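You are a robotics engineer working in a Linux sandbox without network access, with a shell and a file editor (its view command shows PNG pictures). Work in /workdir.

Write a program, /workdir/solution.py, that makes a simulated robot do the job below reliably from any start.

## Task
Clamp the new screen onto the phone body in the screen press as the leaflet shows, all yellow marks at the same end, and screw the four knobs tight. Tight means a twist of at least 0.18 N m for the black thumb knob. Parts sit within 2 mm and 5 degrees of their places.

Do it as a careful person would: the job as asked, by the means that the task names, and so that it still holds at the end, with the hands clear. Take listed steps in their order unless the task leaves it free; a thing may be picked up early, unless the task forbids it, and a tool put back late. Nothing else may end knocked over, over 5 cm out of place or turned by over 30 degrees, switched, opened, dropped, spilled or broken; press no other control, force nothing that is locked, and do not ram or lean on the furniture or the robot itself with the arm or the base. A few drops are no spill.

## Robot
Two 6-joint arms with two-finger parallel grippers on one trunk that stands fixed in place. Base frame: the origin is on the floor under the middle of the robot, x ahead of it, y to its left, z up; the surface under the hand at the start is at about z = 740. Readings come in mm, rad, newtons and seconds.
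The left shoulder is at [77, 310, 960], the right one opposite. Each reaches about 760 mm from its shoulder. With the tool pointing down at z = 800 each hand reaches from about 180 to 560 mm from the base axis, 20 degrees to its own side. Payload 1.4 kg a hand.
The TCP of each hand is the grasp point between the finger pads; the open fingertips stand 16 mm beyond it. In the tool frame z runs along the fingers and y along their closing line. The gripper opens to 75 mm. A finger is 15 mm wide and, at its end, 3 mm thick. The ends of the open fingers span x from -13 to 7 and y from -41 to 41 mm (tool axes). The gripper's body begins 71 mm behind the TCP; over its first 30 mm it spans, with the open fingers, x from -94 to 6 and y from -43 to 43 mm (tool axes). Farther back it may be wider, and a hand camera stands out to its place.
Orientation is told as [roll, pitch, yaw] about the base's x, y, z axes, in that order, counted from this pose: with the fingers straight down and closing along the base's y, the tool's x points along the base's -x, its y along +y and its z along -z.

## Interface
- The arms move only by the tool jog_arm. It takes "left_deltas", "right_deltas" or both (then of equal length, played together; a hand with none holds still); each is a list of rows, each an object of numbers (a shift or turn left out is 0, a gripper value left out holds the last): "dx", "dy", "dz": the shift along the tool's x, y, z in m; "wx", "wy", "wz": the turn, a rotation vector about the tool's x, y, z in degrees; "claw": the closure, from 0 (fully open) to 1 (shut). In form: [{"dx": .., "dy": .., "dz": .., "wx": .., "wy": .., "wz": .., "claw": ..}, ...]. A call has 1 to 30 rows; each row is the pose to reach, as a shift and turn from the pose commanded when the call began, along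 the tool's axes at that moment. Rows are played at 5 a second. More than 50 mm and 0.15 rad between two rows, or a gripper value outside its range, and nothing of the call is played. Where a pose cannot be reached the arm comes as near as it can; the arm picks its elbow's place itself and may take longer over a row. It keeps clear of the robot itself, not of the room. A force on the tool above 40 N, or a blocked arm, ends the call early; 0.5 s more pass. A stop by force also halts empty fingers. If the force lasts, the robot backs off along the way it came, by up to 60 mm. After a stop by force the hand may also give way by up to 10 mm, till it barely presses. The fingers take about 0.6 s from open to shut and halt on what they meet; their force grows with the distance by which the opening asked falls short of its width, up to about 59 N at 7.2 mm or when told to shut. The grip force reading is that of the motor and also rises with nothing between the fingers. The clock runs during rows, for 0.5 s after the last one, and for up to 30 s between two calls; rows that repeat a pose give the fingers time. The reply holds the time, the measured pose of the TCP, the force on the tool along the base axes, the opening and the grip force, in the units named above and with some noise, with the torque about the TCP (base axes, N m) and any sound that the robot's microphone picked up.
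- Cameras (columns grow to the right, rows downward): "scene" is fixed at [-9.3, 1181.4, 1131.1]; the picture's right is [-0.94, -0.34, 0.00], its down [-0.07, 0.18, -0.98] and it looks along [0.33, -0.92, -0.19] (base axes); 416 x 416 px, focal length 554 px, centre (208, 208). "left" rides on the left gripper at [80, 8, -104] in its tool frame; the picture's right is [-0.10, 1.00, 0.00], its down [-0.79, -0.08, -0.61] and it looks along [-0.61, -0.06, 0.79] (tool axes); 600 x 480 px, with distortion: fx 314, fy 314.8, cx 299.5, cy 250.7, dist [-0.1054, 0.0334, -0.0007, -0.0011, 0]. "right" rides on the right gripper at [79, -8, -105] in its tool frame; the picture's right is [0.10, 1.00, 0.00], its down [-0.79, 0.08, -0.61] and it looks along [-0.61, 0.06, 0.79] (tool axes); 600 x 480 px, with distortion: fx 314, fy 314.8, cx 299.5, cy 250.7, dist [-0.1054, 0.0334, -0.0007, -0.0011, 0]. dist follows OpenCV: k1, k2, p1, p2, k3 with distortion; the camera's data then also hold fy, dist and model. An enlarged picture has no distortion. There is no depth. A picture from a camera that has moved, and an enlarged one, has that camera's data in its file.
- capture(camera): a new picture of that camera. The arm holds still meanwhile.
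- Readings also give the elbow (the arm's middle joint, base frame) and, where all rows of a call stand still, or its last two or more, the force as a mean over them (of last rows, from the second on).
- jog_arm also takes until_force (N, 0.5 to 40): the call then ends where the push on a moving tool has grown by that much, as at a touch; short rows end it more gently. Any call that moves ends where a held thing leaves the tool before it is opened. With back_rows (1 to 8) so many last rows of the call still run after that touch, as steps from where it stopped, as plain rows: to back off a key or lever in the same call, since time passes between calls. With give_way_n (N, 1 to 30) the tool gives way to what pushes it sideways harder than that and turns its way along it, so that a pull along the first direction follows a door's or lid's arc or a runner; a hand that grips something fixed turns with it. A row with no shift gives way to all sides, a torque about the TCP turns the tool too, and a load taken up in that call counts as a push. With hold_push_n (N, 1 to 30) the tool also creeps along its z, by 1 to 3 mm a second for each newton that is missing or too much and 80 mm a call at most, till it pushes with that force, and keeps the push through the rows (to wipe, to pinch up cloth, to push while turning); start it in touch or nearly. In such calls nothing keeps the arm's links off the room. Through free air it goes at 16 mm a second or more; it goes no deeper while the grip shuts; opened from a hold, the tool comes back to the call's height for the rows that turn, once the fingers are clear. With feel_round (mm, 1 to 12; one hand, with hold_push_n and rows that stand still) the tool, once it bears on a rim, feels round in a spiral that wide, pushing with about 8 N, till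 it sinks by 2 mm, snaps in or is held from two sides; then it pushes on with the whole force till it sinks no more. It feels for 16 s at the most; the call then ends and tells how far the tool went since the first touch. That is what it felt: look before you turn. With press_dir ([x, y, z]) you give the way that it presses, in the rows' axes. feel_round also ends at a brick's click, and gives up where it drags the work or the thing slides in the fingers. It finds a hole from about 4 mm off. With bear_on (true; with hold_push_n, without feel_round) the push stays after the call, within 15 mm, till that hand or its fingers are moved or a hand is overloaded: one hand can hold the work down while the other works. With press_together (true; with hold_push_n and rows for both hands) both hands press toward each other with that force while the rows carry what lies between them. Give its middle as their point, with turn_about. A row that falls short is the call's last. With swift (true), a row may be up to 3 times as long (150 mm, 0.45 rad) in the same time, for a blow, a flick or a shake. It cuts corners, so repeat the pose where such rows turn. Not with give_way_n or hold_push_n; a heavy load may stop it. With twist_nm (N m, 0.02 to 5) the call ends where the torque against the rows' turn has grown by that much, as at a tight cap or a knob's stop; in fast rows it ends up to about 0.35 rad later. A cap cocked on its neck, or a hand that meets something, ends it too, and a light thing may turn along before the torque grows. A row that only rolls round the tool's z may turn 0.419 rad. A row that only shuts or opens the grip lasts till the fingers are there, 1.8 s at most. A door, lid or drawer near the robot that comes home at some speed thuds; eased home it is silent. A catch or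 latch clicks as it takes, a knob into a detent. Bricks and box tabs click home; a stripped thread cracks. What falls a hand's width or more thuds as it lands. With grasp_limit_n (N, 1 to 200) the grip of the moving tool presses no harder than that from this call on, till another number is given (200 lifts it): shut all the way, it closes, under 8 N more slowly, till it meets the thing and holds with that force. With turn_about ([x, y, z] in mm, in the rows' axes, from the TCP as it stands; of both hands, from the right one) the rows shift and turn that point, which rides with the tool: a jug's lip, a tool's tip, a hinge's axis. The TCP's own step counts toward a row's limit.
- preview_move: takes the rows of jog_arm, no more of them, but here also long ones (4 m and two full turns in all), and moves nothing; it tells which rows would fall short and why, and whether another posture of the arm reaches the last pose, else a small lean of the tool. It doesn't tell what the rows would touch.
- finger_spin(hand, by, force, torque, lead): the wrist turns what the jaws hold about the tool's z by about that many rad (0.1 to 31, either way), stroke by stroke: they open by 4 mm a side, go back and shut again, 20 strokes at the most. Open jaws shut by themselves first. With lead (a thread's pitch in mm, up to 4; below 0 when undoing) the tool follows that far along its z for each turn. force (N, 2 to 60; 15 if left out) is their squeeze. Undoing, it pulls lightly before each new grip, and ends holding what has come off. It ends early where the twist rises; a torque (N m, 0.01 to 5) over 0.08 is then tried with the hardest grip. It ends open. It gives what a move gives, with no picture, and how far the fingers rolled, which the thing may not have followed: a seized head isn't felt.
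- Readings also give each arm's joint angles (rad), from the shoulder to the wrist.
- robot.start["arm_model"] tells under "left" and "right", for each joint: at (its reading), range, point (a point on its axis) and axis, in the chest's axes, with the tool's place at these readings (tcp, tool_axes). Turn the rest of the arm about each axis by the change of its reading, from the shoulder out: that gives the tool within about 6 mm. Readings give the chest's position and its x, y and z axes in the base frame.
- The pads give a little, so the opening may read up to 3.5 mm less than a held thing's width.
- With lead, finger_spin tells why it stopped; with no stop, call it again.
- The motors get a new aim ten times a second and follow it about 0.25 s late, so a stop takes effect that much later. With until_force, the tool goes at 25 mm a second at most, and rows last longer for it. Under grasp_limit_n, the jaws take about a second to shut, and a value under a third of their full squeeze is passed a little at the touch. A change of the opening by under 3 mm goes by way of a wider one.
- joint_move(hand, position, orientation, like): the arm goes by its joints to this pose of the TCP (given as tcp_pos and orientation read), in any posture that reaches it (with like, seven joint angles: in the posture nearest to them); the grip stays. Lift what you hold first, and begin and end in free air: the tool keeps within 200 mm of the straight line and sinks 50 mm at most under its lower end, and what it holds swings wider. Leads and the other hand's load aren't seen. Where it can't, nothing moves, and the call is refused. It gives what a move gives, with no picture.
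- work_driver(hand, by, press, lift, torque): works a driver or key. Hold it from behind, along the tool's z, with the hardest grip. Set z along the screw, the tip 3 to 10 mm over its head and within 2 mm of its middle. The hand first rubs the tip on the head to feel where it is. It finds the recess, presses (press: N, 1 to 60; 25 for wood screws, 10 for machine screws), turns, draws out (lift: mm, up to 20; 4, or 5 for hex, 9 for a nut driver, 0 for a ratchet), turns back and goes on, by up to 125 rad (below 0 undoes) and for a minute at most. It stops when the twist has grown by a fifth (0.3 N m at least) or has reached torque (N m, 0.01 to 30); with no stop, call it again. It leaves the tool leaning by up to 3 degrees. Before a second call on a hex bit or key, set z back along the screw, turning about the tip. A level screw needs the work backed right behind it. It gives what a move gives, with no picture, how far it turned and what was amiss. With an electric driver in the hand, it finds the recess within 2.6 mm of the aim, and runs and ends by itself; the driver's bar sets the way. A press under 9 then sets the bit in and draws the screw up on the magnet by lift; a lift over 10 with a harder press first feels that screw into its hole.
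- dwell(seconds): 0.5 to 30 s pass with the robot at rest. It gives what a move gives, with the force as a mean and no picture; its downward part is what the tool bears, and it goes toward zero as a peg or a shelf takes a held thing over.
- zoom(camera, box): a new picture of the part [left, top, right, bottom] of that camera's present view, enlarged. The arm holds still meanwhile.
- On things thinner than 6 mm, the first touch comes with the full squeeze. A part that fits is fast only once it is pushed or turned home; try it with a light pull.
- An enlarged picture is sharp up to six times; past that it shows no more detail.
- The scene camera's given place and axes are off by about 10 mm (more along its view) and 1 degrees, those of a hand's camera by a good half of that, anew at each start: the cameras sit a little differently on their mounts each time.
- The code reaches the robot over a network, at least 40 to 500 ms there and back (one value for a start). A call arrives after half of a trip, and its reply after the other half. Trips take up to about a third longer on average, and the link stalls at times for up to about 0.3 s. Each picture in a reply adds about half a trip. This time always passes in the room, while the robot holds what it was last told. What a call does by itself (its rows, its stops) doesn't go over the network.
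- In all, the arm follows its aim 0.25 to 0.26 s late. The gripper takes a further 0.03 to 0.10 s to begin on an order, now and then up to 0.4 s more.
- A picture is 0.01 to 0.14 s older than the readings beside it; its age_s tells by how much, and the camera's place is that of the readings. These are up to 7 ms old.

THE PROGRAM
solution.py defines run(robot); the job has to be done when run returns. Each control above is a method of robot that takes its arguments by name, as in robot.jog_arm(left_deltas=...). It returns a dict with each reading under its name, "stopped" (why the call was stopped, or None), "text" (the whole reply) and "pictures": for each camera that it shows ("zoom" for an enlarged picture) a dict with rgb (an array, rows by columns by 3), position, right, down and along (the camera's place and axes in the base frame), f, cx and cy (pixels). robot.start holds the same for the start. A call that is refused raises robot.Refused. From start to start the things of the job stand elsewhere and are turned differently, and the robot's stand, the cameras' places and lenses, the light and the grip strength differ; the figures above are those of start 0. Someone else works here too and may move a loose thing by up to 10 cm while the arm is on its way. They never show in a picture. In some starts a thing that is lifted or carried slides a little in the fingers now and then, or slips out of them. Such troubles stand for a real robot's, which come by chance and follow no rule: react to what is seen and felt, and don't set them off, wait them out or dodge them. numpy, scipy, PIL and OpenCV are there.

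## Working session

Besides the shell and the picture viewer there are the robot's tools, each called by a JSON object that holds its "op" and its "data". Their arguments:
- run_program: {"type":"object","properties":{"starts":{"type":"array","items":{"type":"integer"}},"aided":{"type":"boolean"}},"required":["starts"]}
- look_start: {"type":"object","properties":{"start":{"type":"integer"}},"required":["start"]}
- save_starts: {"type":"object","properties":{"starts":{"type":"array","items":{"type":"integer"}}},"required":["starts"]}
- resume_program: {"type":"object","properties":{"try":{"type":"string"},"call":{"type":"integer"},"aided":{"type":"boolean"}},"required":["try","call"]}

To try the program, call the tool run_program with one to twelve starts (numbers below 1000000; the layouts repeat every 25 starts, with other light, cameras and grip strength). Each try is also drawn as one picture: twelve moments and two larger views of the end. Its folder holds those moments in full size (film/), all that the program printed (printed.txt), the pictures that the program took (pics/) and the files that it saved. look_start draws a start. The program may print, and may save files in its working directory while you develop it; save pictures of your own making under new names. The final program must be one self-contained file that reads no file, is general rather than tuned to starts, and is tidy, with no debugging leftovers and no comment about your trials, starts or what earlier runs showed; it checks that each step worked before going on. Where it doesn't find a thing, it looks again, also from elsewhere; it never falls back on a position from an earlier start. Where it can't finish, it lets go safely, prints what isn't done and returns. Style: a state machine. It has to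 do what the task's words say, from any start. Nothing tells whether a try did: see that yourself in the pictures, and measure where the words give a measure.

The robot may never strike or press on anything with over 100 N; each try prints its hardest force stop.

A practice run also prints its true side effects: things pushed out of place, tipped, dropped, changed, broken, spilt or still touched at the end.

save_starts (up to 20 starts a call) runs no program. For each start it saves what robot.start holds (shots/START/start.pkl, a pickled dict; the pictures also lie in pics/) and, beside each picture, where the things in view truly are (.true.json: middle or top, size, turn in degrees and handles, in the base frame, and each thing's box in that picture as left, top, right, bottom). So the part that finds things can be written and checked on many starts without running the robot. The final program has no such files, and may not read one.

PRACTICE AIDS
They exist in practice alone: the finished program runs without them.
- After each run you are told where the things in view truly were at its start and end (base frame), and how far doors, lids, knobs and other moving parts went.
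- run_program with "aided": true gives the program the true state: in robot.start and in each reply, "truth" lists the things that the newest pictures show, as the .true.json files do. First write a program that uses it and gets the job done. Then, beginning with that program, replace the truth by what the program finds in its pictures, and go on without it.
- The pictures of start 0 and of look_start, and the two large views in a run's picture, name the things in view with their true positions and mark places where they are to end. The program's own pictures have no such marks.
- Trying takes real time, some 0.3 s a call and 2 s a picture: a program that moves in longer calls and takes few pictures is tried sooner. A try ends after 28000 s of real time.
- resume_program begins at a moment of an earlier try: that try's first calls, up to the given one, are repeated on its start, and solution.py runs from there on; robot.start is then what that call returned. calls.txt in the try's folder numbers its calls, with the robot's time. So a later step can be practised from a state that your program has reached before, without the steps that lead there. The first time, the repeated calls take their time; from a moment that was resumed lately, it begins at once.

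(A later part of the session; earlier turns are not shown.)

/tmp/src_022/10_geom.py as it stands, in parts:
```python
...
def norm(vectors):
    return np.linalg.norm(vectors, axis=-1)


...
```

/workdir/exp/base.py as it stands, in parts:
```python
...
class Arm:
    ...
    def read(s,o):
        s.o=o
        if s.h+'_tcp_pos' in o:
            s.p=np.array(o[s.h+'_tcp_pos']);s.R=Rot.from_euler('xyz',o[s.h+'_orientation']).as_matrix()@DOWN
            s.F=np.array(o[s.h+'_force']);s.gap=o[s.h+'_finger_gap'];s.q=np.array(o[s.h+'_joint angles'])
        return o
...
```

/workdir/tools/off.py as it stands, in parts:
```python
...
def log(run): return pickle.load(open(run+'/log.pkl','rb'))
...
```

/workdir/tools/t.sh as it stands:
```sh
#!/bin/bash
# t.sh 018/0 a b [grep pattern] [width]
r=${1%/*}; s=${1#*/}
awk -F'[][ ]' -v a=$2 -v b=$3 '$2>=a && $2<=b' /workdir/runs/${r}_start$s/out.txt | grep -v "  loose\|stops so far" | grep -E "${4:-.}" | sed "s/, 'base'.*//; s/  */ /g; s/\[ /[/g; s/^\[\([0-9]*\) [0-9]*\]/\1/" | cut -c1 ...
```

{"op": "run_program", "data": {"starts": [18,20,13,7,9,17,1,12,21,24,15,22], "aided": true}}

```text
start 18: the program ran to its end; ended at 3065 s after 1386 calls; force stops 0; side effects: press collar1 on the floor; picture: runs/022_start18/film.png
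truly, at the start (base frame, mm): red silicone pad middle [600.0, 230.0, 757.0], turned -90.0 degrees; purple phone body middle [600.0, 328.0, 758.0], turned -90.0 degrees; new black screen middle [600.0, -30.0, 756.0], turned -90.0 degrees; padded press plate middle [600.0, -128.0, 760.0], turned -90.0 degrees; blue clamp bar middle [386.0, 313.0, 751.0], turned 23.0 degrees; blue clamp bar middle [356.0, 189.0, 749.0], turned 154.0 degrees; white nylon collar middle [296.0, -93.0, 744.0], turned 43.0 degrees; white nylon collar middle [522.0, -236.0, 744.0], turned 38.0 degrees; white nylon collar middle [689.0, -36.0, 744.0], turned -34.0 degrees; white nylon collar middle [424.0, -167.0, 752.0], turned 101.0 degrees; black thumb knob middle [480.0, -29.0, 755.0], turned 31.0 degrees; black thumb knob middle [320.0, -22.0, 747.0], turned -154.0 degrees; black thumb knob middle [416.0, -117.0, 755.0], turned 81.0 degrees; black thumb knob middle [437.0, -284.0, 747.0], turned 4.0 degrees; screen press base middle [538.0, 100.0, 779.0], turned -90.0 degrees; beige work board middle [538.0, 100.0, 747.0], turned -90.0 degrees
truly, at the end (base frame, mm): red silicone pad middle [538.0, 100.0, 762.0], turned -90.0 degrees; purple phone body middle [538.0, 100.0, 768.0], turned -90.0 degrees; new black screen middle [539.0, 100.0, 773.0], turned -90.0 degrees; padded press plate middle [538.0, 100.0, 779.0], turned 90.0 degrees; blue clamp bar middle [571.0, 101.0, 789.0], turned -90.0 degrees; blue clamp bar middle [506.0, 100.0, 789.0], turned 90.0 degrees; white nylon collar middle [572.0, 147.0, 798.0], turned 48.0 degrees; white nylon collar middle [571.0, 54.0, 798.0], turned -51.0 degrees; white nylon collar middle [506.0, 53.0, 798.0], turned 99.0 degrees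; black thumb knob middle [480.0, -29.0, 755.0], turned 31.0 degrees; black thumb knob middle [320.0, -22.0, 747.0], turned -154.0 degrees; black thumb knob middle [416.0, -117.0, 755.0], turned 81.0 degrees; black thumb knob middle [437.0, -284.0, 747.0], turned 4.0 degrees
calls 1386 sim 3065 wall 4177 cpu 513 setbacks 40 undone 5

start 20: the program ran to its end; ended at 2758 s after 1363 calls; force stops 0; side effects: none; picture: runs/022_start20/film.png
truly, at the start (base frame, mm): red silicone pad middle [650.0, 280.0, 757.0], turned -90.0 degrees; purple phone body middle [650.0, 378.0, 758.0], turned -90.0 degrees; new black screen middle [650.0, 20.0, 756.0], turned -90.0 degrees; padded press plate middle [650.0, -78.0, 760.0], turned -90.0 degrees; blue clamp bar middle [423.0, 269.0, 749.0], turned 67.0 degrees; blue clamp bar middle [481.0, 434.0, 753.0], turned 163.0 degrees; white nylon collar middle [503.0, -187.0, 744.0], turned 25.0 degrees; white nylon collar middle [460.0, -152.0, 752.0], turned 108.0 degrees; white nylon collar middle [461.0, -201.0, 744.0], turned -143.0 degrees; white nylon collar middle [527.0, 56.0, 752.0], turned 53.0 degrees; black thumb knob middle [329.0, 143.0, 747.0], turned -66.0 degrees; black thumb knob middle [481.0, 24.0, 755.0], turned -95.0 degrees; black thumb knob middle [490.0, -76.0, 755.0], turned -90.0 degrees; black thumb knob middle [382.0, -142.0, 747.0], turned -51.0 degrees; screen press base middle [588.0, 150.0, 779.0], turned -90.0 degrees; beige work board middle [588.0, 150.0, 747.0], turned -90.0 degrees
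truly, at the end (base frame, mm): red silicone pad middle [589.0, 150.0, 762.0], turned -91.0 degrees; purple phone body middle [588.0, 150.0, 768.0], turned -90.0 degrees; new black screen middle [588.0, 150.0, 772.0], turned -90.0 degrees; padded press plate middle [588.0, 150.0, 779.0], turned -90.0 degrees; blue clamp bar middle [621.0, 150.0, 788.0], turned -90.0 degrees; blue clamp bar middle [555.0, 150.0, 789.0], turned 90.0 degrees; white nylon collar middle [555.0, 197.0, 797.0], turned 113.0 degrees; white nylon collar middle [554.0, 103.0, 798.0], turned 131.0 degrees; white nylon collar middle [620.0, 103.0, 797.0], turned -118.0 degrees; white nylon collar middle [621.0, 197.0, 797.0], turned 18.0 degrees; black thumb knob middle [621.0, 103.0, 809.0], turned -98.0 degrees; black thumb knob middle [555.0, 103.0, 809.0], turned -141.0 degrees; black thumb knob middle [621.0, 197.0, 809.0], turned 177.0 degrees; black thumb knob middle [555.0, 197.0, 809.0], turned -81.0 degrees; screen press base middle [588.0, 150.0, 779.0], turned -90.0 degrees
calls 1363 sim 2758 wall 4962 cpu 210 setbacks 4 undone 0

start 13: the program ran to its end; ended at 4432 s after 1786 calls; force stops 0; side effects: none; picture: runs/022_start13/film.png
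truly, at the start (base frame, mm): red silicone pad middle [600.0, 230.0, 757.0], turned -90.0 degrees; purple phone body middle [600.0, 328.0, 758.0], turned -90.0 degrees; new black screen middle [600.0, -30.0, 756.0], turned -90.0 degrees; padded press plate middle [600.0, -128.0, 760.0], turned -90.0 degrees; blue clamp bar middle [460.0, 334.0, 753.0], turned -5.0 degrees; blue clamp bar middle [303.0, 234.0, 745.0], turned 50.0 degrees; white nylon collar middle [371.0, 104.0, 744.0], turned -165.0 degrees; white nylon collar middle [661.0, 42.0, 752.0], turned -83.0 degrees; white nylon collar middle [320.0, -201.0, 744.0], turned 75.0 degrees; white nylon collar middle [394.0, -19.0, 747.0], turned -87.0 degrees; black thumb knob middle [377.0, 53.0, 747.0], turned 92.0 degrees; black thumb knob middle [460.0, -14.0, 755.0], turned 86.0 degrees; black thumb knob middle [337.0, -135.0, 747.0], turned 53.0 degrees; black thumb knob middle [427.0, -195.0, 755.0], turned 56.0 degrees; screen press base middle [538.0, 100.0, 779.0], turned -90.0 degrees; beige work board middle [538.0, 100.0, 747.0], turned -90.0 degrees
truly, at the end (base frame, mm): red silicone pad middle [537.0, 101.0, 762.0], turned -90.0 degrees; purple phone body middle [538.0, 100.0, 768.0], turned -90.0 degrees; new black screen middle [538.0, 100.0, 773.0], turned -90.0 degrees; padded press plate middle [538.0, 100.0, 779.0], turned 90.0 degrees; blue clamp bar middle [571.0, 101.0, 789.0], turned -90.0 degrees; blue clamp bar middle [505.0, 101.0, 789.0], turned -90.0 degrees; white nylon collar middle [571.0, 147.0, 798.0], turned -137.0 degrees; white nylon collar middle [649.0, 55.0, 755.0], turned 9.0 degrees; white nylon collar middle [571.0, 53.0, 798.0], turned -73.0 degrees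; white nylon collar middle [505.0, 54.0, 798.0], turned -32.0 degrees; black thumb knob middle [377.0, 53.0, 747.0], turned 92.0 degrees; black thumb knob middle [460.0, -14.0, 755.0], turned 86.0 degrees; black thumb knob middle [337.0, -135.0, 747.0], turned 53.0 degrees; black thumb knob middle [427.0, -195.0, 755.0], turned 56.0 degrees; screen press base middle [537.0, 100.0, 779.0], turned -90.0 degrees; beige work board middle [538.0, 100.0, 747.0], turned -90.0 degrees
calls 1786 sim 4432 wall 5624 cpu 801 setbacks 42 undone 5

start 7: the program ran to its end; ended at 2846 s after 1379 calls; force stops 0; side effects: none; picture: runs/022_start7/film.png
truly, at the start (base frame, mm): red silicone pad middle [600.0, 230.0, 757.0], turned -90.0 degrees; purple phone body middle [600.0, 328.0, 758.0], turned -90.0 degrees; new black screen middle [600.0, -30.0, 756.0], turned -90.0 degrees; padded press plate middle [600.0, -128.0, 760.0], turned -90.0 degrees; blue clamp bar middle [370.0, 192.0, 750.0], turned -139.0 degrees; blue clamp bar middle [334.0, 61.0, 745.0], turned -113.0 degrees; white nylon collar middle [389.0, 279.0, 744.0], turned -25.0 degrees; white nylon collar middle [320.0, -218.0, 744.0], turned 76.0 degrees; white nylon collar middle [578.0, -198.0, 752.0], turned 34.0 degrees; white nylon collar middle [489.0, -262.0, 744.0], turned -166.0 degrees; black thumb knob middle [440.0, -12.0, 755.0], turned -90.0 degrees; black thumb knob middle [395.0, -82.0, 751.0], turned -35.0 degrees; black thumb knob middle [456.0, -131.0, 755.0], turned 139.0 degrees; black thumb knob middle [435.0, -239.0, 747.0], turned 132.0 degrees; screen press base middle [538.0, 100.0, 779.0], turned -90.0 degrees; beige work board middle [538.0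, 100.0, 747.0], turned -90.0 degrees
truly, at the end (base frame, mm): red silicone pad middle [539.0, 99.0, 762.0], turned -90.0 degrees; purple phone body middle [538.0, 100.0, 768.0], turned -90.0 degrees; new black screen middle [539.0, 99.0, 772.0], turned -90.0 degrees; padded press plate middle [538.0, 100.0, 779.0], turned 90.0 degrees; blue clamp bar middle [505.0, 100.0, 789.0], turned 90.0 degrees; blue clamp bar middle [571.0, 100.0, 788.0], turned -90.0 degrees; white nylon collar middle [571.0, 53.0, 797.0], turned -49.0 degrees; white nylon collar middle [571.0, 147.0, 797.0], turned 114.0 degrees; white nylon collar middle [505.0, 52.0, 798.0], turned -3.0 degrees; white nylon collar middle [505.0, 146.0, 797.0], turned -140.0 degrees; black thumb knob middle [572.0, 146.0, 809.0], turned 151.0 degrees; black thumb knob middle [505.0, 53.0, 809.0], turned -83.0 degrees; black thumb knob middle [571.0, 52.0, 809.0], turned 81.0 degrees; black thumb knob middle [506.0, 147.0, 809.0], turned 109.0 degrees
calls 1379 sim 2846 wall 5367 cpu 168 setbacks 1 undone 0

start 9: the program ran to its end; ended at 3025 s after 1342 calls; force stops 0; side effects: none; picture: runs/022_start9/film.png
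truly, at the start (base frame, mm): red silicone pad middle [600.0, 230.0, 757.0], turned -90.0 degrees; purple phone body middle [600.0, 328.0, 758.0], turned -90.0 degrees; new black screen middle [600.0, -30.0, 756.0], turned -90.0 degrees; padded press plate middle [600.0, -128.0, 760.0], turned -90.0 degrees; blue clamp bar middle [335.0, 232.0, 745.0], turned -13.0 degrees; blue clamp bar middle [392.0, 366.0, 750.0], turned 101.0 degrees; white nylon collar middle [391.0, 137.0, 744.0], turned -128.0 degrees; white nylon collar middle [499.0, -231.0, 747.0], turned 177.0 degrees; white nylon collar middle [462.0, -313.0, 744.0], turned 36.0 degrees; white nylon collar middle [479.0, -47.0, 752.0], turned -55.0 degrees; black thumb knob middle [315.0, -59.0, 747.0], turned -9.0 degrees; black thumb knob middle [467.0, -93.0, 755.0], turned -111.0 degrees; black thumb knob middle [234.0, -23.0, 747.0], turned 106.0 degrees; black thumb knob middle [433.0, -258.0, 747.0], turned 38.0 degrees; screen press base middle [538.0, 100.0, 779.0], turned -90.0 degrees; beige work board middle [538.0, 100.0, 747.0], turned -90.0 degrees
truly, at the end (base frame, mm): red silicone pad middle [536.0, 100.0, 762.0], turned -90.0 degrees; purple phone body middle [536.0, 99.0, 768.0], turned -90.0 degrees; new black screen middle [536.0, 99.0, 772.0], turned -90.0 degrees; padded press plate middle [537.0, 99.0, 779.0], turned 90.0 degrees; blue clamp bar middle [503.0, 99.0, 789.0], turned -90.0 degrees; blue clamp bar middle [570.0, 100.0, 788.0], turned -90.0 degrees; white nylon collar middle [569.0, 53.0, 797.0], turned -158.0 degrees; white nylon collar middle [503.0, 52.0, 798.0], turned 40.0 degrees; white nylon collar middle [503.0, 146.0, 797.0], turned 83.0 degrees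; white nylon collar middle [570.0, 146.0, 797.0], turned -40.0 degrees; black thumb knob middle [504.0, 146.0, 809.0], turned -65.0 degrees; black thumb knob middle [570.0, 147.0, 809.0], turned 122.0 degrees; black thumb knob middle [504.0, 52.0, 809.0], turned 24.0 degrees; black thumb knob middle [570.0, 53.0, 809.0], turned -54.0 degrees
calls 1342 sim 3025 wall 5435 cpu 183 setbacks 3 undone 0

start 17: the program ran to its end; ended at 2871 s after 1313 calls; force stops 0; side effects: none; picture: runs/022_start17/film.png
truly, at the start (base frame, mm): red silicone pad middle [600.0, 180.0, 757.0], turned -90.0 degrees; purple phone body middle [600.0, 278.0, 758.0], turned -90.0 degrees; new black screen middle [600.0, -80.0, 756.0], turned -90.0 degrees; padded press plate middle [600.0, -178.0, 760.0], turned -90.0 degrees; blue clamp bar middle [329.0, 163.0, 745.0], turned 179.0 degrees; blue clamp bar middle [358.0, 65.0, 750.0], turned 169.0 degrees; white nylon collar middle [374.0, -11.0, 744.0], turned 57.0 degrees; white nylon collar middle [302.0, -109.0, 744.0], turned 80.0 degrees; white nylon collar middle [535.0, -363.0, 744.0], turned 113.0 degrees; white nylon collar middle [473.0, -289.0, 744.0], turned 67.0 degrees; black thumb knob middle [480.0, -78.0, 755.0], turned -123.0 degrees; black thumb knob middle [353.0, -111.0, 747.0], turned -152.0 degrees; black thumb knob middle [473.0, -191.0, 755.0], turned 132.0 degrees; black thumb knob middle [393.0, -302.0, 747.0], turned 135.0 degrees; screen press base middle [538.0, 50.0, 779.0], turned -90.0 degrees; beige work board middle [538.0, 50.0, 747.0], turned -90.0 degrees
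truly, at the end (base frame, mm): red silicone pad middle [537.0, 50.0, 762.0], turned -90.0 degrees; purple phone body middle [537.0, 49.0, 768.0], turned -91.0 degrees; new black screen middle [537.0, 49.0, 772.0], turned -90.0 degrees; padded press plate middle [537.0, 49.0, 779.0], turned 90.0 degrees; blue clamp bar middle [570.0, 49.0, 788.0], turned -91.0 degrees; blue clamp bar middle [504.0, 50.0, 789.0], turned 90.0 degrees; white nylon collar middle [505.0, 96.0, 797.0], turned 84.0 degrees; white nylon collar middle [570.0, 2.0, 797.0], turned 111.0 degrees; white nylon collar middle [503.0, 3.0, 797.0], turned 128.0 degrees; white nylon collar middle [571.0, 96.0, 797.0], turned 136.0 degrees; black thumb knob middle [504.0, 3.0, 809.0], turned 172.0 degrees; black thumb knob middle [570.0, 2.0, 809.0], turned 132.0 degrees; black thumb knob middle [571.0, 96.0, 809.0], turned 29.0 degrees; black thumb knob middle [505.0, 97.0, 809.0], turned 70.0 degrees
calls 1313 sim 2871 wall 5361 cpu 155 setbacks 0 undone 0

start 1: the program ran to its end; ended at 2528 s after 1213 calls; force stops 0; side effects: none; picture: runs/022_start1/film.png
truly, at the start (base frame, mm): red silicone pad middle [600.0, 230.0, 757.0], turned -90.0 degrees; purple phone body middle [600.0, 328.0, 758.0], turned -90.0 degrees; new black screen middle [600.0, -30.0, 756.0], turned -90.0 degrees; padded press plate middle [600.0, -128.0, 760.0], turned -90.0 degrees; blue clamp bar middle [253.0, 208.0, 745.0], turned -142.0 degrees; blue clamp bar middle [435.0, 340.0, 753.0], turned 95.0 degrees; white nylon collar middle [502.0, 226.0, 752.0], turned -162.0 degrees; white nylon collar middle [499.0, -122.0, 752.0], turned -143.0 degrees; white nylon collar middle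 [654.0, -243.0, 744.0], turned -30.0 degrees; white nylon collar middle [543.0, -193.0, 752.0], turned 169.0 degrees; black thumb knob middle [373.0, 67.0, 747.0], turned 101.0 degrees; black thumb knob middle [360.0, 18.0, 747.0], turned -62.0 degrees; black thumb knob middle [332.0, -72.0, 747.0], turned 150.0 degrees; black thumb knob middle [355.0, -169.0, 747.0], turned 66.0 degrees; screen press base middle [538.0, 100.0, 779.0], turned -90.0 degrees; beige work board middle [538.0, 100.0, 747.0], turned -90.0 degrees
truly, at the end (base frame, mm): red silicone pad middle [538.0, 100.0, 762.0], turned -90.0 degrees; purple phone body middle [538.0, 100.0, 768.0], turned -90.0 degrees; new black screen middle [538.0, 100.0, 772.0], turned -90.0 degrees; padded press plate middle [538.0, 100.0, 779.0], turned 90.0 degrees; blue clamp bar middle [570.0, 100.0, 788.0], turned -90.0 degrees; blue clamp bar middle [505.0, 100.0, 788.0], turned -91.0 degrees; white nylon collar middle [570.0, 54.0, 797.0], turned -179.0 degrees; white nylon collar middle [505.0, 147.0, 797.0], turned -136.0 degrees; white nylon collar middle [571.0, 147.0, 797.0], turned 1.0 degrees; white nylon collar middle [504.0, 53.0, 798.0], turned 169.0 degrees; black thumb knob middle [571.0, 147.0, 809.0], turned -22.0 degrees; black thumb knob middle [571.0, 53.0, 809.0], turned -151.0 degrees; black thumb knob middle [505.0, 148.0, 809.0], turned 60.0 degrees; black thumb knob middle [505.0, 54.0, 809.0], turned 28.0 degrees
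calls 1213 sim 2528 wall 5067 cpu 156 setbacks 1 undone 0

start 12: the program ran to its end; ended at 2663 s after 1166 calls; force stops 0; side effects: none; picture: runs/022_start12/film.png
truly, at the start (base frame, mm): red silicone pad middle [600.0, 230.0, 757.0], turned -90.0 degrees; purple phone body middle [600.0, 328.0, 758.0], turned -90.0 degrees; new black screen middle [600.0, -30.0, 756.0], turned -90.0 degrees; padded press plate middle [600.0, -128.0, 760.0], turned -90.0 degrees; blue clamp bar middle [495.0, 339.0, 753.0], turned -95.0 degrees; blue clamp bar middle [410.0, 288.0, 753.0], turned 117.0 degrees; white nylon collar middle [429.0, -34.0, 752.0], turned 131.0 degrees; white nylon collar middle [412.0, 47.0, 752.0], turned 0.0 degrees; white nylon collar middle [549.0, -213.0, 752.0], turned -5.0 degrees; white nylon collar middle [337.0, -202.0, 744.0], turned -85.0 degrees; black thumb knob middle [356.0, -7.0, 747.0], turned -65.0 degrees; black thumb knob middle [304.0, -14.0, 747.0], turned -87.0 degrees; black thumb knob middle [326.0, -87.0, 747.0], turned -174.0 degrees; black thumb knob middle [385.0, -137.0, 752.0], turned -113.0 degrees; screen press base middle [538.0, 100.0, 779.0], turned -90.0 degrees; beige work board middle [538.0, 100.0, 747.0], turned -90.0 degrees
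truly, at the end (base frame, mm): red silicone pad middle [538.0, 100.0, 762.0], turned -90.0 degrees; purple phone body middle [538.0, 100.0, 768.0], turned -90.0 degrees; new black screen middle [538.0, 100.0, 772.0], turned -91.0 degrees; padded press plate middle [538.0, 100.0, 779.0], turned 90.0 degrees; blue clamp bar middle [570.0, 101.0, 788.0], turned 90.0 degrees; blue clamp bar middle [505.0, 100.0, 788.0], turned 90.0 degrees; white nylon collar middle [504.0, 147.0, 797.0], turned 137.0 degrees; white nylon collar middle [504.0, 53.0, 798.0], turned -8.0 degrees; white nylon collar middle [570.0, 147.0, 797.0], turned 6.0 degrees; white nylon collar middle [570.0, 54.0, 797.0], turned -48.0 degrees; black thumb knob middle [571.0, 147.0, 809.0], turned -153.0 degrees; black thumb knob middle [571.0, 53.0, 809.0], turned -145.0 degrees; black thumb knob middle [505.0, 147.0, 809.0], turned 98.0 degrees; black thumb knob middle [505.0, 53.0, 809.0], turned 102.0 degrees; screen press base middle [538.0, 100.0, 779.0], turned -90.0 degrees
calls 1166 sim 2662 wall 5000 cpu 165 setbacks 0 undone 0

start 21: the program ran to its end; ended at 2631 s after 1285 calls; force stops 0; side effects: none; picture: runs/022_start21/film.png
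truly, at the start (base frame, mm): red silicone pad middle [600.0, 230.0, 757.0], turned -90.0 degrees; purple phone body middle [600.0, 328.0, 758.0], turned -90.0 degrees; new black screen middle [600.0, -30.0, 756.0], turned -90.0 degrees; padded press plate middle [600.0, -128.0, 760.0], turned -90.0 degrees; blue clamp bar middle [412.0, 354.0, 753.0], turned 8.0 degrees; blue clamp bar middle [371.0, 167.0, 750.0], turned -39.0 degrees; white nylon collar middle [376.0, 36.0, 744.0], turned -169.0 degrees; white nylon collar middle [474.0, 187.0, 752.0], turned 72.0 degrees; white nylon collar middle [415.0, -259.0, 744.0], turned -147.0 degrees; white nylon collar middle [240.0, -93.0, 744.0], turned -15.0 degrees; black thumb knob middle [394.0, -50.0, 749.0], turned 128.0 degrees; black thumb knob middle [303.0, -30.0, 747.0], turned -2.0 degrees; black thumb knob middle [443.0, -110.0, 755.0], turned -92.0 degrees; black thumb knob middle [414.0, -185.0, 755.0], turned 90.0 degrees; screen press base middle [538.0, 100.0, 779.0], turned -90.0 degrees; beige work board middle [538.0, 100.0, 747.0], turned -90.0 degrees
truly, at the end (base frame, mm): red silicone pad middle [538.0, 100.0, 762.0], turned -90.0 degrees; purple phone body middle [538.0, 100.0, 768.0], turned -90.0 degrees; new black screen middle [538.0, 100.0, 772.0], turned -90.0 degrees; padded press plate middle [538.0, 100.0, 779.0], turned 90.0 degrees; blue clamp bar middle [570.0, 100.0, 788.0], turned -90.0 degrees; blue clamp bar middle [504.0, 100.0, 789.0], turned -90.0 degrees; white nylon collar middle [571.0, 147.0, 797.0], turned 180.0 degrees; white nylon collar middle [505.0, 147.0, 797.0], turned 41.0 degrees; white nylon collar middle [504.0, 53.0, 798.0], turned -147.0 degrees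; white nylon collar middle [570.0, 53.0, 798.0], turned 109.0 degrees; black thumb knob middle [571.0, 53.0, 809.0], turned 95.0 degrees; black thumb knob middle [505.0, 147.0, 809.0], turned -48.0 degrees; black thumb knob middle [571.0, 147.0, 809.0], turned 154.0 degrees; black thumb knob middle [505.0, 53.0, 809.0], turned 80.0 degrees
calls 1285 sim 2631 wall 4849 cpu 176 setbacks 2 undone 0

start 24: the program ran to its end; ended at 2448 s after 1229 calls; force stops 0; side effects: none; picture: runs/022_start24/film.png
truly, at the start (base frame, mm): red silicone pad middle [600.0, 230.0, 757.0], turned -90.0 degrees; purple phone body middle [600.0, 328.0, 758.0], turned -90.0 degrees; new black screen middle [600.0, -30.0, 756.0], turned -90.0 degrees; padded press plate middle [600.0, -128.0, 760.0], turned -90.0 degrees; blue clamp bar middle [493.0, 280.0, 753.0], turned -90.0 degrees; blue clamp bar middle [608.0, 414.0, 753.0], turned -178.0 degrees; white nylon collar middle [405.0, -66.0, 752.0], turned 96.0 degrees; white nylon collar middle [477.0, -146.0, 752.0], turned 110.0 degrees; white nylon collar middle [337.0, 1.0, 744.0], turned -79.0 degrees; white nylon collar middle [428.0, -276.0, 744.0], turned 43.0 degrees; black thumb knob middle [416.0, 52.0, 755.0], turned -83.0 degrees; black thumb knob middle [439.0, -5.0, 755.0], turned 163.0 degrees; black thumb knob middle [394.0, -146.0, 749.0], turned 116.0 degrees; black thumb knob middle [391.0, -205.0, 752.0], turned -138.0 degrees; screen press base middle [538.0, 100.0, 779.0], turned -90.0 degrees; beige work board middle [538.0, 100.0, 747.0], turned -90.0 degrees
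truly, at the end (base frame, mm): red silicone pad middle [539.0, 99.0, 762.0], turned -90.0 degrees; purple phone body middle [539.0, 99.0, 768.0], turned -90.0 degrees; new black screen middle [538.0, 99.0, 772.0], turned -90.0 degrees; padded press plate middle [539.0, 99.0, 779.0], turned 90.0 degrees; blue clamp bar middle [506.0, 98.0, 789.0], turned -90.0 degrees; blue clamp bar middle [571.0, 99.0, 788.0], turned 90.0 degrees; white nylon collar middle [571.0, 146.0, 797.0], turned 120.0 degrees; white nylon collar middle [505.0, 51.0, 798.0], turned 125.0 degrees; white nylon collar middle [571.0, 52.0, 797.0], turned -61.0 degrees; white nylon collar middle [505.0, 145.0, 797.0], turned 65.0 degrees; black thumb knob middle [572.0, 146.0, 809.0], turned 126.0 degrees; black thumb knob middle [572.0, 52.0, 809.0], turned 60.0 degrees; black thumb knob middle [506.0, 52.0, 809.0], turned 20.0 degrees; black thumb knob middle [506.0, 146.0, 809.0], turned 37.0 degrees
calls 1229 sim 2448 wall 4416 cpu 143 setbacks 0 undone 0

start 15: the program ran to its end; ended at 2656 s after 1262 calls; force stops 0; side effects: none; picture: runs/022_start15/film.png
truly, at the start (base frame, mm): red silicone pad middle [600.0, 230.0, 757.0], turned -90.0 degrees; purple phone body middle [600.0, 328.0, 758.0], turned -90.0 degrees; new black screen middle [600.0, -30.0, 756.0], turned -90.0 degrees; padded press plate middle [600.0, -128.0, 760.0], turned -90.0 degrees; blue clamp bar middle [319.0, 185.0, 745.0], turned -42.0 degrees; blue clamp bar middle [464.0, 349.0, 753.0], turned 37.0 degrees; white nylon collar middle [480.0, -56.0, 752.0], turned 143.0 degrees; white nylon collar middle [446.0, 192.0, 752.0], turned 77.0 degrees; white nylon collar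 middle [668.0, 147.0, 752.0], turned -135.0 degrees; white nylon collar middle [312.0, -184.0, 744.0], turned 103.0 degrees; black thumb knob middle [294.0, 102.0, 747.0], turned -92.0 degrees; black thumb knob middle [312.0, -15.0, 747.0], turned -18.0 degrees; black thumb knob middle [418.0, -122.0, 755.0], turned 67.0 degrees; black thumb knob middle [458.0, -229.0, 749.0], turned -5.0 degrees; screen press base middle [538.0, 100.0, 779.0], turned -90.0 degrees; beige work board middle [538.0, 100.0, 747.0], turned -90.0 degrees
truly, at the end (base frame, mm): red silicone pad middle [537.0, 100.0, 762.0], turned -90.0 degrees; purple phone body middle [537.0, 100.0, 768.0], turned -90.0 degrees; new black screen middle [537.0, 100.0, 772.0], turned -91.0 degrees; padded press plate middle [537.0, 100.0, 779.0], turned 90.0 degrees; blue clamp bar middle [504.0, 100.0, 788.0], turned -90.0 degrees; blue clamp bar middle [569.0, 101.0, 788.0], turned -90.0 degrees; white nylon collar middle [503.0, 54.0, 798.0], turned 154.0 degrees; white nylon collar middle [570.0, 54.0, 798.0], turned 66.0 degrees; white nylon collar middle [570.0, 148.0, 797.0], turned 141.0 degrees; black thumb knob middle [504.0, 147.0, 809.0], turned 156.0 degrees; black thumb knob middle [504.0, 53.0, 809.0], turned -41.0 degrees; black thumb knob middle [570.0, 147.0, 809.0], turned -65.0 degrees; black thumb knob middle [570.0, 53.0, 809.0], turned -4.0 degrees; screen press base middle [537.0, 100.0, 779.0], turned -90.0 degrees
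calls 1262 sim 2656 wall 4853 cpu 150 setbacks 4 undone 0

start 22: the program ran to its end; ended at 20982 s after 9396 calls; force stops 0; side effects: none; picture: runs/022_start22/film.png
truly, at the start (base frame, mm): red silicone pad middle [600.0, 280.0, 757.0], turned -90.0 degrees; purple phone body middle [600.0, 378.0, 758.0], turned -90.0 degrees; new black screen middle [600.0, 20.0, 756.0], turned -90.0 degrees; padded press plate middle [600.0, -78.0, 760.0], turned -90.0 degrees; blue clamp bar middle [362.0, 182.0, 750.0], turned -10.0 degrees; blue clamp bar middle [396.0, 303.0, 752.0], turned -61.0 degrees; white nylon collar middle [307.0, -56.0, 744.0], turned 158.0 degrees; white nylon collar middle [335.0, 86.0, 744.0], turned 161.0 degrees; white nylon collar middle [390.0, -117.0, 744.0], turned 35.0 degrees; white nylon collar middle [342.0, 22.0, 744.0], turned -25.0 degrees; black thumb knob middle [382.0, 25.0, 747.0], turned 179.0 degrees; black thumb knob middle [394.0, -41.0, 749.0], turned 6.0 degrees; black thumb knob middle [440.0, -76.0, 755.0], turned -90.0 degrees; black thumb knob middle [426.0, -237.0, 747.0], turned -110.0 degrees; screen press base middle [538.0, 150.0, 779.0], turned -90.0 degrees; beige work board middle [538.0, 150.0, 747.0], turned -90.0 degrees
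truly, at the end (base frame, mm): red silicone pad middle [538.0, 150.0, 762.0], turned -90.0 degrees; purple phone body middle [538.0, 150.0, 768.0], turned -90.0 degrees; new black screen middle [538.0, 150.0, 773.0], turned -90.0 degrees; padded press plate middle [538.0, 150.0, 779.0], turned 90.0 degrees; blue clamp bar middle [570.0, 151.0, 789.0], turned -90.0 degrees; blue clamp bar middle [505.0, 149.0, 789.0], turned -90.0 degrees; white nylon collar middle [570.0, 197.0, 798.0], turned -178.0 degrees; white nylon collar middle [571.0, 103.0, 798.0], turned 16.0 degrees; white nylon collar middle [505.0, 197.0, 798.0], turned 20.0 degrees; black thumb knob middle [505.0, 103.0, 811.0], turned -70.0 degrees; black thumb knob middle [571.0, 103.0, 811.0], turned -166.0 degrees; black thumb knob middle [571.0, 197.0, 810.0], turned 69.0 degrees; black thumb knob middle [522.0, 104.0, 767.0], turned -128.0 degrees; screen press base middle [538.0, 150.0, 779.0], turned -90.0 degrees; beige work board middle [538.0, 150.0, 747.0], turned -90.0 degrees
calls 9396 sim 20982 wall 27681 cpu 6418 setbacks 40 undone 4
```

```bash
cd /workdir; for s in 18 13 22 20 7 9 1 21 15; do echo == $s; grep -h SETBACK runs/022_start$s/out.txt | cut -c1-110 | awk '{k=$0; sub(/^\[[0-9 ]*\]/,"",k); c[k]++; if(c[k]<=1) print $0} END{for(k in c) if(c[k]>1) print c[k] "x" k}' | sed 's/SETBACK //'; done
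```

```text
== 18
[298 635] PICK the collar is not in the fingers
[614 1342] MEASURE a collar cannot be reached
[798 1749] PICK the collar is no longer where it was
26x PICK the collar is not in the fingers
7x MEASURE a collar cannot be reached
7x PICK the collar is no longer where it was
== 13
[385 814] PICK the collar is no longer where it was
[429 922] PICK the collar is not in the fingers
[441 949] MEASURE a collar cannot be reached
[1062 2560] PICK the fingers do not get down beside the collar
21x PICK the collar is not in the fingers
10x MEASURE a collar cannot be reached
5x PICK the collar is no longer where it was
6x PICK the fingers do not get down beside the collar
== 22
[300 554] PICK the collar is no longer where it was
[575 1097] PICK the fingers do not get down beside the knob
[663 1310] PICK the knob is no longer where it was
[697 1384] START_KNOB the knob is not in the fingers
[7660 17376] MEASURE the left arm stopped: out of reach
[9201 20753] MEASURE it found no way there; nothing moved
3x PICK the fingers do not get down beside the knob
17x MEASURE it found no way there; nothing moved
17x MEASURE the left arm stopped: out of reach
== 20
[115 215] INSERT the left arm stopped: stopped in row 8 (left hand): the held thing left the tool; the
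[198 392] PICK the left arm stopped: stopped in row 9 (left hand): the held thing left the tool; the c
[220 443] PICK the screen is not in the fingers
[420 836] PICK the collar is not in the fingers
== 7
[117 225] PICK the fingers do not get down beside the phone body
== 9
[149 310] PICK the fingers do not get down beside the screen
[328 698] PICK the collar is no longer where it was
[416 867] MEASURE the right arm stopped: stopped in row 14 (right hand): the arm was blocked; the comm
== 1
[530 1075] PICK the knob is no longer where it was
== 21
[234 464] INSERT the left arm stopped: stopped in row 9 (left hand): the held thing left the tool; the
[337 677] PICK the collar is no longer where it was
== 15
[239 487] VERIFY the clamp bar does not sit in its place
[894 2030] TIGHTEN the knob is not between the fingers
3x TIGHTEN the knob is not between the fingers
```

```bash
cd /workdir && tools/t.sh 022/22 664 712 'grasp|SETB|swing|track|REL|set_gap|STUCK|genex|grip' 175 | sed 's/grip \[.*true//' | head -40; echo; tools/t.sh 022/22 700 9400 '\] [A-Z_]+ ' 60 | grep -v SETB | awk '{print $2}' | uniq -c | awk '{printf "%s ", substr($2,1,3)}' | cut -c1-900; echo;  tools/t.sh 022/22 2000 2060 '\] MEASURE|genex' 100 | head -12
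```

```text
664 set_gap tip [435.4 -249.7 763.8] lag [2. 5. -10. 3. 2. 1.] F [2.1 -3.3 -0.3] gap 57.1
674 fit <genexpr> knob 0.87 118 at [432.1 -236.9 737.8] tilt 0 d [-0.7 1.1 1.2 0. 0.1 4.6]
674 fit <genexpr> knob 0.85 116 at [431.9 -236.8 737.9] tilt 1 d [0.5 -0.1 1.1 -9.8 -10.7 -0.1]
674 grasp left yaw -45 lean 42 gap 52.0 cost 4.1 seat [33. -47.]
677 fit track_part knob 0.59 52 at [447.4 -249.5 744.2] tilt 2 d [15.3 -12.6 6.5 -2.1 0.3 0.1]
681 swing tip [450. -252.6 749.6] lag [5. 45. -22. 4. -0. 0.] F [-2.8 4.4 3.5] gap 52.0
682 fit track_part knob 0.75 68 at [447.1 -250.9 744.2] tilt 2 d [-0.3 -1.4 -0. -0.1 0.3 -0. ]
683 set_gap tip [450.1 -253.2 750.4] lag [1. 5. -6. 4. 2. 2.] F [2.6 -3.2 0.7] gap 20.3
685 fit sight_grip knob 0.86 59 at [445.7 -248. 775.4] tilt 0 d [-0.1 -0.2 0.2 -0.5 -0.6 -0. ]
688 fit sight_grip knob 0.88 61 at [577.3 101.8 823.4] tilt 3 d [0. -0.2 0.1 0.1 -0.9 0. ]
688 REL hover [-1.6 -7.5 61.7] axis [2.7 1.2]  ([-17.0, -9.0, 67.5], -56.0, 3
692 fit sight_grip knob 0.90 62 at [580.6 110. 821.8] tilt 1 d [0. -0.3 -0. -0.1 -0.8 0.1]
692 REL hover [2.4 0.8 60. ] axis [-1.1 -0.1]  ([-14.0, -1.0, 64.5], -55.0, 2
697 swing tip [579.9 111.7 807.3] lag [2. 22. -6. 1. 1. -1.] F [-2.2 0.8 0.7] gap 20.0
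697 SETBACK START_KNOB the knob is not in the fingers
699 set_gap tip [579.5 110.7 807.8] lag [1. 0. -0. 0. -0. 0.] F [0.5 0.4 0.2] gap 40.0
709 fit <genexpr> knob 0.33 48 at [582.3 108.9 790.8] tilt 0 d [6.5 -1.2 -4.2 0.1 -0.2 1.8]
709 fit <genexpr> knob 0.40 60 at [587.3 106.9 787.5] tilt 21 d [11.1 -1.2 -7.7 -5.4 -3.4 0.8]

CHO MEA CHO MEA PIC swi set STA swi set RUN swi INS CHO MEA PIC swi set STA swi set RUN swi INS CHO MEA CHO MEA CHO MEA CHO MEA CHO MEA CHO MEA CHO MEA CHO MEA CHO MEA CHO MEA CHO MEA CHO MEA CHO MEA CHO MEA CHO MEA CHO MEA CHO MEA CHO MEA CHO MEA CHO MEA CHO MEA CHO MEA CHO MEA CHO MEA CHO MEA CHO MEA CHO MEA CHO MEA CHO MEA CHO MEA CHO MEA CHO MEA CHO MEA CHO MEA CHO MEA CHO MEA CHO MEA CHO MEA CHO MEA CHO MEA CHO MEA CHO MEA CHO MEA CHO MEA CHO MEA CHO MEA CHO MEA CHO MEA CHO MEA CHO MEA CHO MEA CHO MEA CHO MEA CHO MEA CHO MEA CHO MEA CHO MEA CHO MEA CHO MEA CHO MEA CHO MEA CHO MEA CHO MEA CHO MEA CHO MEA CHO MEA CHO MEA CHO MEA CHO MEA CHO MEA CHO MEA CHO MEA CHO MEA CHO MEA CHO MEA CHO MEA CHO MEA CHO MEA CHO MEA CHO MEA CHO MEA CHO MEA CHO MEA CHO MEA CHO MEA CHO MEA CHO MEA CHO MEA CHO MEA CHO MEA CHO MEA CHO MEA CHO MEA CHO MEA CHO MEA CHO MEA CHO MEA CHO MEA CHO MEA CHO MEA CHO 

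2002 fit <genexpr> knob 0.21 35 at [606.5 52.3 765.7] tilt 0 d [-5.2 7.7 17.7 0.1 -0. -0.3]
2002 fit <genexpr> knob 0.36 89 at [627.7 31.2 754.7] tilt 40 d [20.8 -12.9 4.9 3.7 -0.2 -0.4]
2006 MEASURE knob [618.9 109.6 770. ]
2010 fit <genexpr> knob 0.34 52 at [627.7 85.3 741.7] tilt 0 d [8.8 -24.4 -18.3 0.1 0. -1.3]
2010 fit <genexpr> knob 0.37 90 at [635.1 121.7 761.9] tilt 132 d [10.5 12.7 -10.4 -1. -1.7 -0.1]
2014 MEASURE knob [525.9 58.4 758. ]
2018 fit <genexpr> knob 0.17 25 at [522.6 76.6 769.5] tilt 0 d [-3.3 18.2 21.5 0. -0.1 -0.2]
2018 fit <genexpr> knob 0.37 68 at [522.2 51.9 778. ] tilt 39 d [-4.7 -1.8 28.3 0.1 6.4 -3.3]
2022 MEASURE knob [623.6 82.2 758. ]
2026 fit <genexpr> knob 0.30 47 at [623.8 96.8 752.4] tilt 0 d [0.2 14.6 4.4 0. -0. 2.5]
2026 fit <genexpr> knob 0.40 72 at [623.2 96.3 745.2] tilt 17 d [-0.4 12.1 -3. 1.5 1.9 2.1]
2030 MEASURE knob [523.9 60.4 758. ]
```

```bash
cd /workdir && tools/t.sh 022/18 280 330 'grasp|SETB|swing|track|set_gap|genex|grip' 125 | head -24; echo; tools/t.sh 022/13 375 445 'grasp|SETB|swing|track|set_gap|genex|grip' 125 | head -40; python3 - <<'EOF'
exec(open('/workdir/tools/off.py').read())
for s,p in((18,(689,-36)),(13,(661,42))):
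    prev=np.array([*p,744]);o=[]
    for e in log(f'runs/022_start{s}'):
        if e['kind']=='call' and e['n']<700:
            for t in e['o'].get('truth') or []:
                if 'collar' in t['name'] and t['centre'][0]>600 and norm(np.array(t['centre'])-prev)>1.5: prev=np.array(t['centre']);o.append((e['n'],t['centre'],t.get('tilt')))
    print(s,o[:6])
EOF
```

```text
281 fit sight_grip collar 1.00 52 at [516. -249.4 774.8] tilt 1 d [0.1 0.5 -0.4 0.1 -0. -0. ]
283 swing tip [339.8 38.2 739.6] lag [2. 39. 1. -6. -0. 0.] F [-2.4 -4.6 5. ] gap 14.4
285 set_gap tip [340.2 36.6 741.1] lag [0. 1. -0. -7. 4. 1.] F [-0.5 -0.7 0. ] gap 30.4
291 fit <genexpr> collar 0.99 160 at [340.2 39.9 740.2] tilt 0 d [-0.4 1.1 -0.2 -0.1 0.3 4.7]
291 fit <genexpr> collar 0.99 159 at [340. 39.9 740.3] tilt 1 d [1.5 1.3 -0.6 3.4 -28.8 2.1]
291 grasp left yaw -45 lean 24 gap 42.0 cost -0.4 seat [33. 47.]
293 fit track_part collar 0.98 81 at [337.8 35.7 742. ] tilt 0 d [-2.4 -4.2 1.8 -0.2 0.2 -0.3]
296 swing tip [338.2 34.6 741.5] lag [6. 42. -6. 1. 0. 2.] F [-3.7 4.1 7.7] gap 42.0
297 fit track_part collar 0.96 80 at [337. 35.9 741. ] tilt 0 d [-0.8 0.2 -0.9 0.1 0.2 -0. ]
298 set_gap tip [337.6 31.6 742.9] lag [3. 2. 3. 2. 4. 1.] F [1.3 -0.8 1.5] gap 10.8
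298 SETBACK PICK the collar is not in the fingers
300 set_gap tip [337.3 31.2 742.9] lag [1. -0. 0. -0. -0. -0.] F [0.7 -0.4 0.2] gap 30.0
310 fit <genexpr> collar 0.99 158 at [338.1 40. 740.5] tilt 0 d [1.6 7.5 0.5 -0.1 0.4 -2.7]
310 fit <genexpr> collar 0.99 156 at [338. 40. 740.6] tilt 1 d [3.4 6.9 0.1 -9.8 -27.4 -1.5]
310 grasp left yaw -15 lean 21 gap 42.0 cost -0.4 seat [33. 47.]
312 fit track_part collar 0.96 80 at [338.3 38. 741.4] tilt 0 d [0.2 -2. 0.9 -0.2 0.4 -0. ]
315 swing tip [338.8 38.4 741.7] lag [6. 43. -3. -12. 3. 2.] F [-4.2 3.7 7.6] gap 42.4
316 fit track_part collar 0.98 81 at [337.6 38.4 740.7] tilt 1 d [-0.7 0.4 -0.7 0. 0.1 0.1]
317 set_gap tip [338.8 33.5 742.4] lag [3. -2. 6. 4. 11. 4.] F [0.4 0. -0.9] gap 0.0
317 SETBACK PICK the collar is not in the fingers
319 set_gap tip [339.8 40.5 742.9] lag [-5. 3. -1. -17. -23. -7.] F [0.7 1.6 0.4] gap 30.0
329 fit <genexpr> collar 0.04 6 at [341.4 36.6 712.2] tilt 0 d [4. 3.4 -27.8 -0. 0. -0. ]
329 fit <genexpr> collar 0.12 20 at [313.2 40.9 749.8] tilt 103 d [-20.2 8.1 5.8 0.2 13.2 1.4]

375 set_gap tip [507.5 62.3 794.6] lag [3. 1. 1. -1. 9. 2.] F [-1.1 0.2 1.5] gap 30.7
383 fit <genexpr> collar 0.96 160 at [665.4 59.6 748.8] tilt 0 d [-0. 2.2 0.8 -0.1 -0.2 -0.5]
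383 fit <genexpr> collar 0.96 161 at [665.4 59.5 756.8] tilt 180 d [-0. 2.1 0.8 -0.2 -0.2 0. ]
383 grasp left yaw 0 lean 42 gap 42.0 cost 3.5 seat [-33. 47.]
385 fit track_part collar 0.43 36 at [650.2 53.2 740.9] tilt 3 d [-15.2 -6.4 -7.9 -1. 3. 0.4]
385 SETBACK PICK the collar is no longer where it was
386 set_gap tip [672.7 59.8 777.1] lag [-1. 5. -6. 3. 2. 0.] F [-2.9 1.7 -0.5] gap 42.0
395 fit <genexpr> collar 0.98 163 at [665.5 60.1 749.3] tilt 0 d [0. 0.5 0.5 -0.1 -0.1 0.1]
395 fit <genexpr> collar 0.98 163 at [665.5 60. 757.2] tilt 180 d [0.1 0.4 0.4 -0.1 -0.2 0.6]
395 grasp left yaw 0 lean 42 gap 42.0 cost 5.5 seat [-33. 47.]
397 fit track_part collar 0.30 25 at [655. 56.7 742.4] tilt 1 d [-10.5 -3.4 -6.9 0.6 -0.1 0.2]
397 SETBACK PICK the collar is no longer where it was
398 set_gap tip [673.8 58.3 780.3] lag [-1. 0. 3. -3. 2. 1.] F [-3.4 2. -0.2] gap 42.0
407 fit <genexpr> collar 0.97 163 at [665.7 60.2 749.6] tilt 0 d [0.3 0.1 0.3 -0.1 -0.2 -3.4]
407 fit <genexpr> collar 0.98 163 at [665.8 60.1 749.5] tilt 0 d [-1.4 0.9 -0.4 14.4 25.9 2. ]
407 grasp left yaw 0 lean 42 gap 42.0 cost 7.5 seat [-33. 47.]
409 fit track_part collar 0.45 37 at [657.3 62.1 744. ] tilt 1 d [-8.4 1.9 -5.5 1.1 -0.7 -0.1]
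409 SETBACK PICK the collar is no longer where it was
410 set_gap tip [674.9 61.1 778.4] lag [-2. -1. 4. 12. 3. 1.] F [3.1 -2. 0. ] gap 42.0
419 fit <genexpr> collar 0.98 164 at [665.6 60.3 749.3] tilt 0 d [-0.1 0. -0.3 -0.1 -0.1 1.2]
419 fit <genexpr> collar 0.98 164 at [665.7 60.2 757.2] tilt 180 d [-0. -0. -0.4 -0.2 -0.2 1.6]
419 grasp left yaw 15 lean 52 gap 42.0 cost 17.2 seat None
421 fit track_part collar 0.75 62 at [668.4 77.4 746.6] tilt 5 d [2.8 17.2 -2.6 0.5 5.2 0.3]
425 swing tip [674.2 77.4 751.6] lag [4. 43. 6. -4. 5. -2.] F [-6.3 2.7 5.7] gap 42.0
426 swing tip [677.4 76.5 762.9] lag [3. -37. 7. -7. 5. -2.] F [4.1 -2.2 -1.5] gap 42.0
428 swing tip [670.5 77.5 749.1] lag [4. 40. 3. 19. 1. 1.] F [-3.5 2.1 5.4] gap 42.0
429 set_gap tip [671. 76.4 751. ] lag [1. 3. -0. 1. 1. 0.] F [-0.8 -0.8 0.8] gap 7.1
429 SETBACK PICK the collar is not in the fingers
431 set_gap tip [670.8 75.8 751.1] lag [1. -1. 1. -0. -1. -0.] F [0.4 1. 0.3] gap 30.1
441 fit <genexpr> collar 0.57 96 at [653.9 71.3 749.6] tilt 0 d [-15.2 -4.4 1.6 -0. 0.1 1.5]
441 fit <genexpr> collar 0.97 162 at [654.3 68. 756.6] tilt 91 d [-15.6 -3.7 4.6 2.3 -14.2 -1. ]
441 SETBACK MEASURE a collar cannot be reached
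442 set_gap tip [617.6 153.6 846.5] lag [1. 5. -12. 4. 2. 0.] F [-3. 0.8 -0.2] gap 74.6
18 [(400, [686.0, -36.0, 777.0], 1)]
13 [(1, [661.0, 42.0, 752.0], 0), (428, [660.0, 44.0, 752.0], 0), (429, [652.0, 54.0, 757.0], 94), (431, [649.0, 54.0, 755.0], 90)]
```

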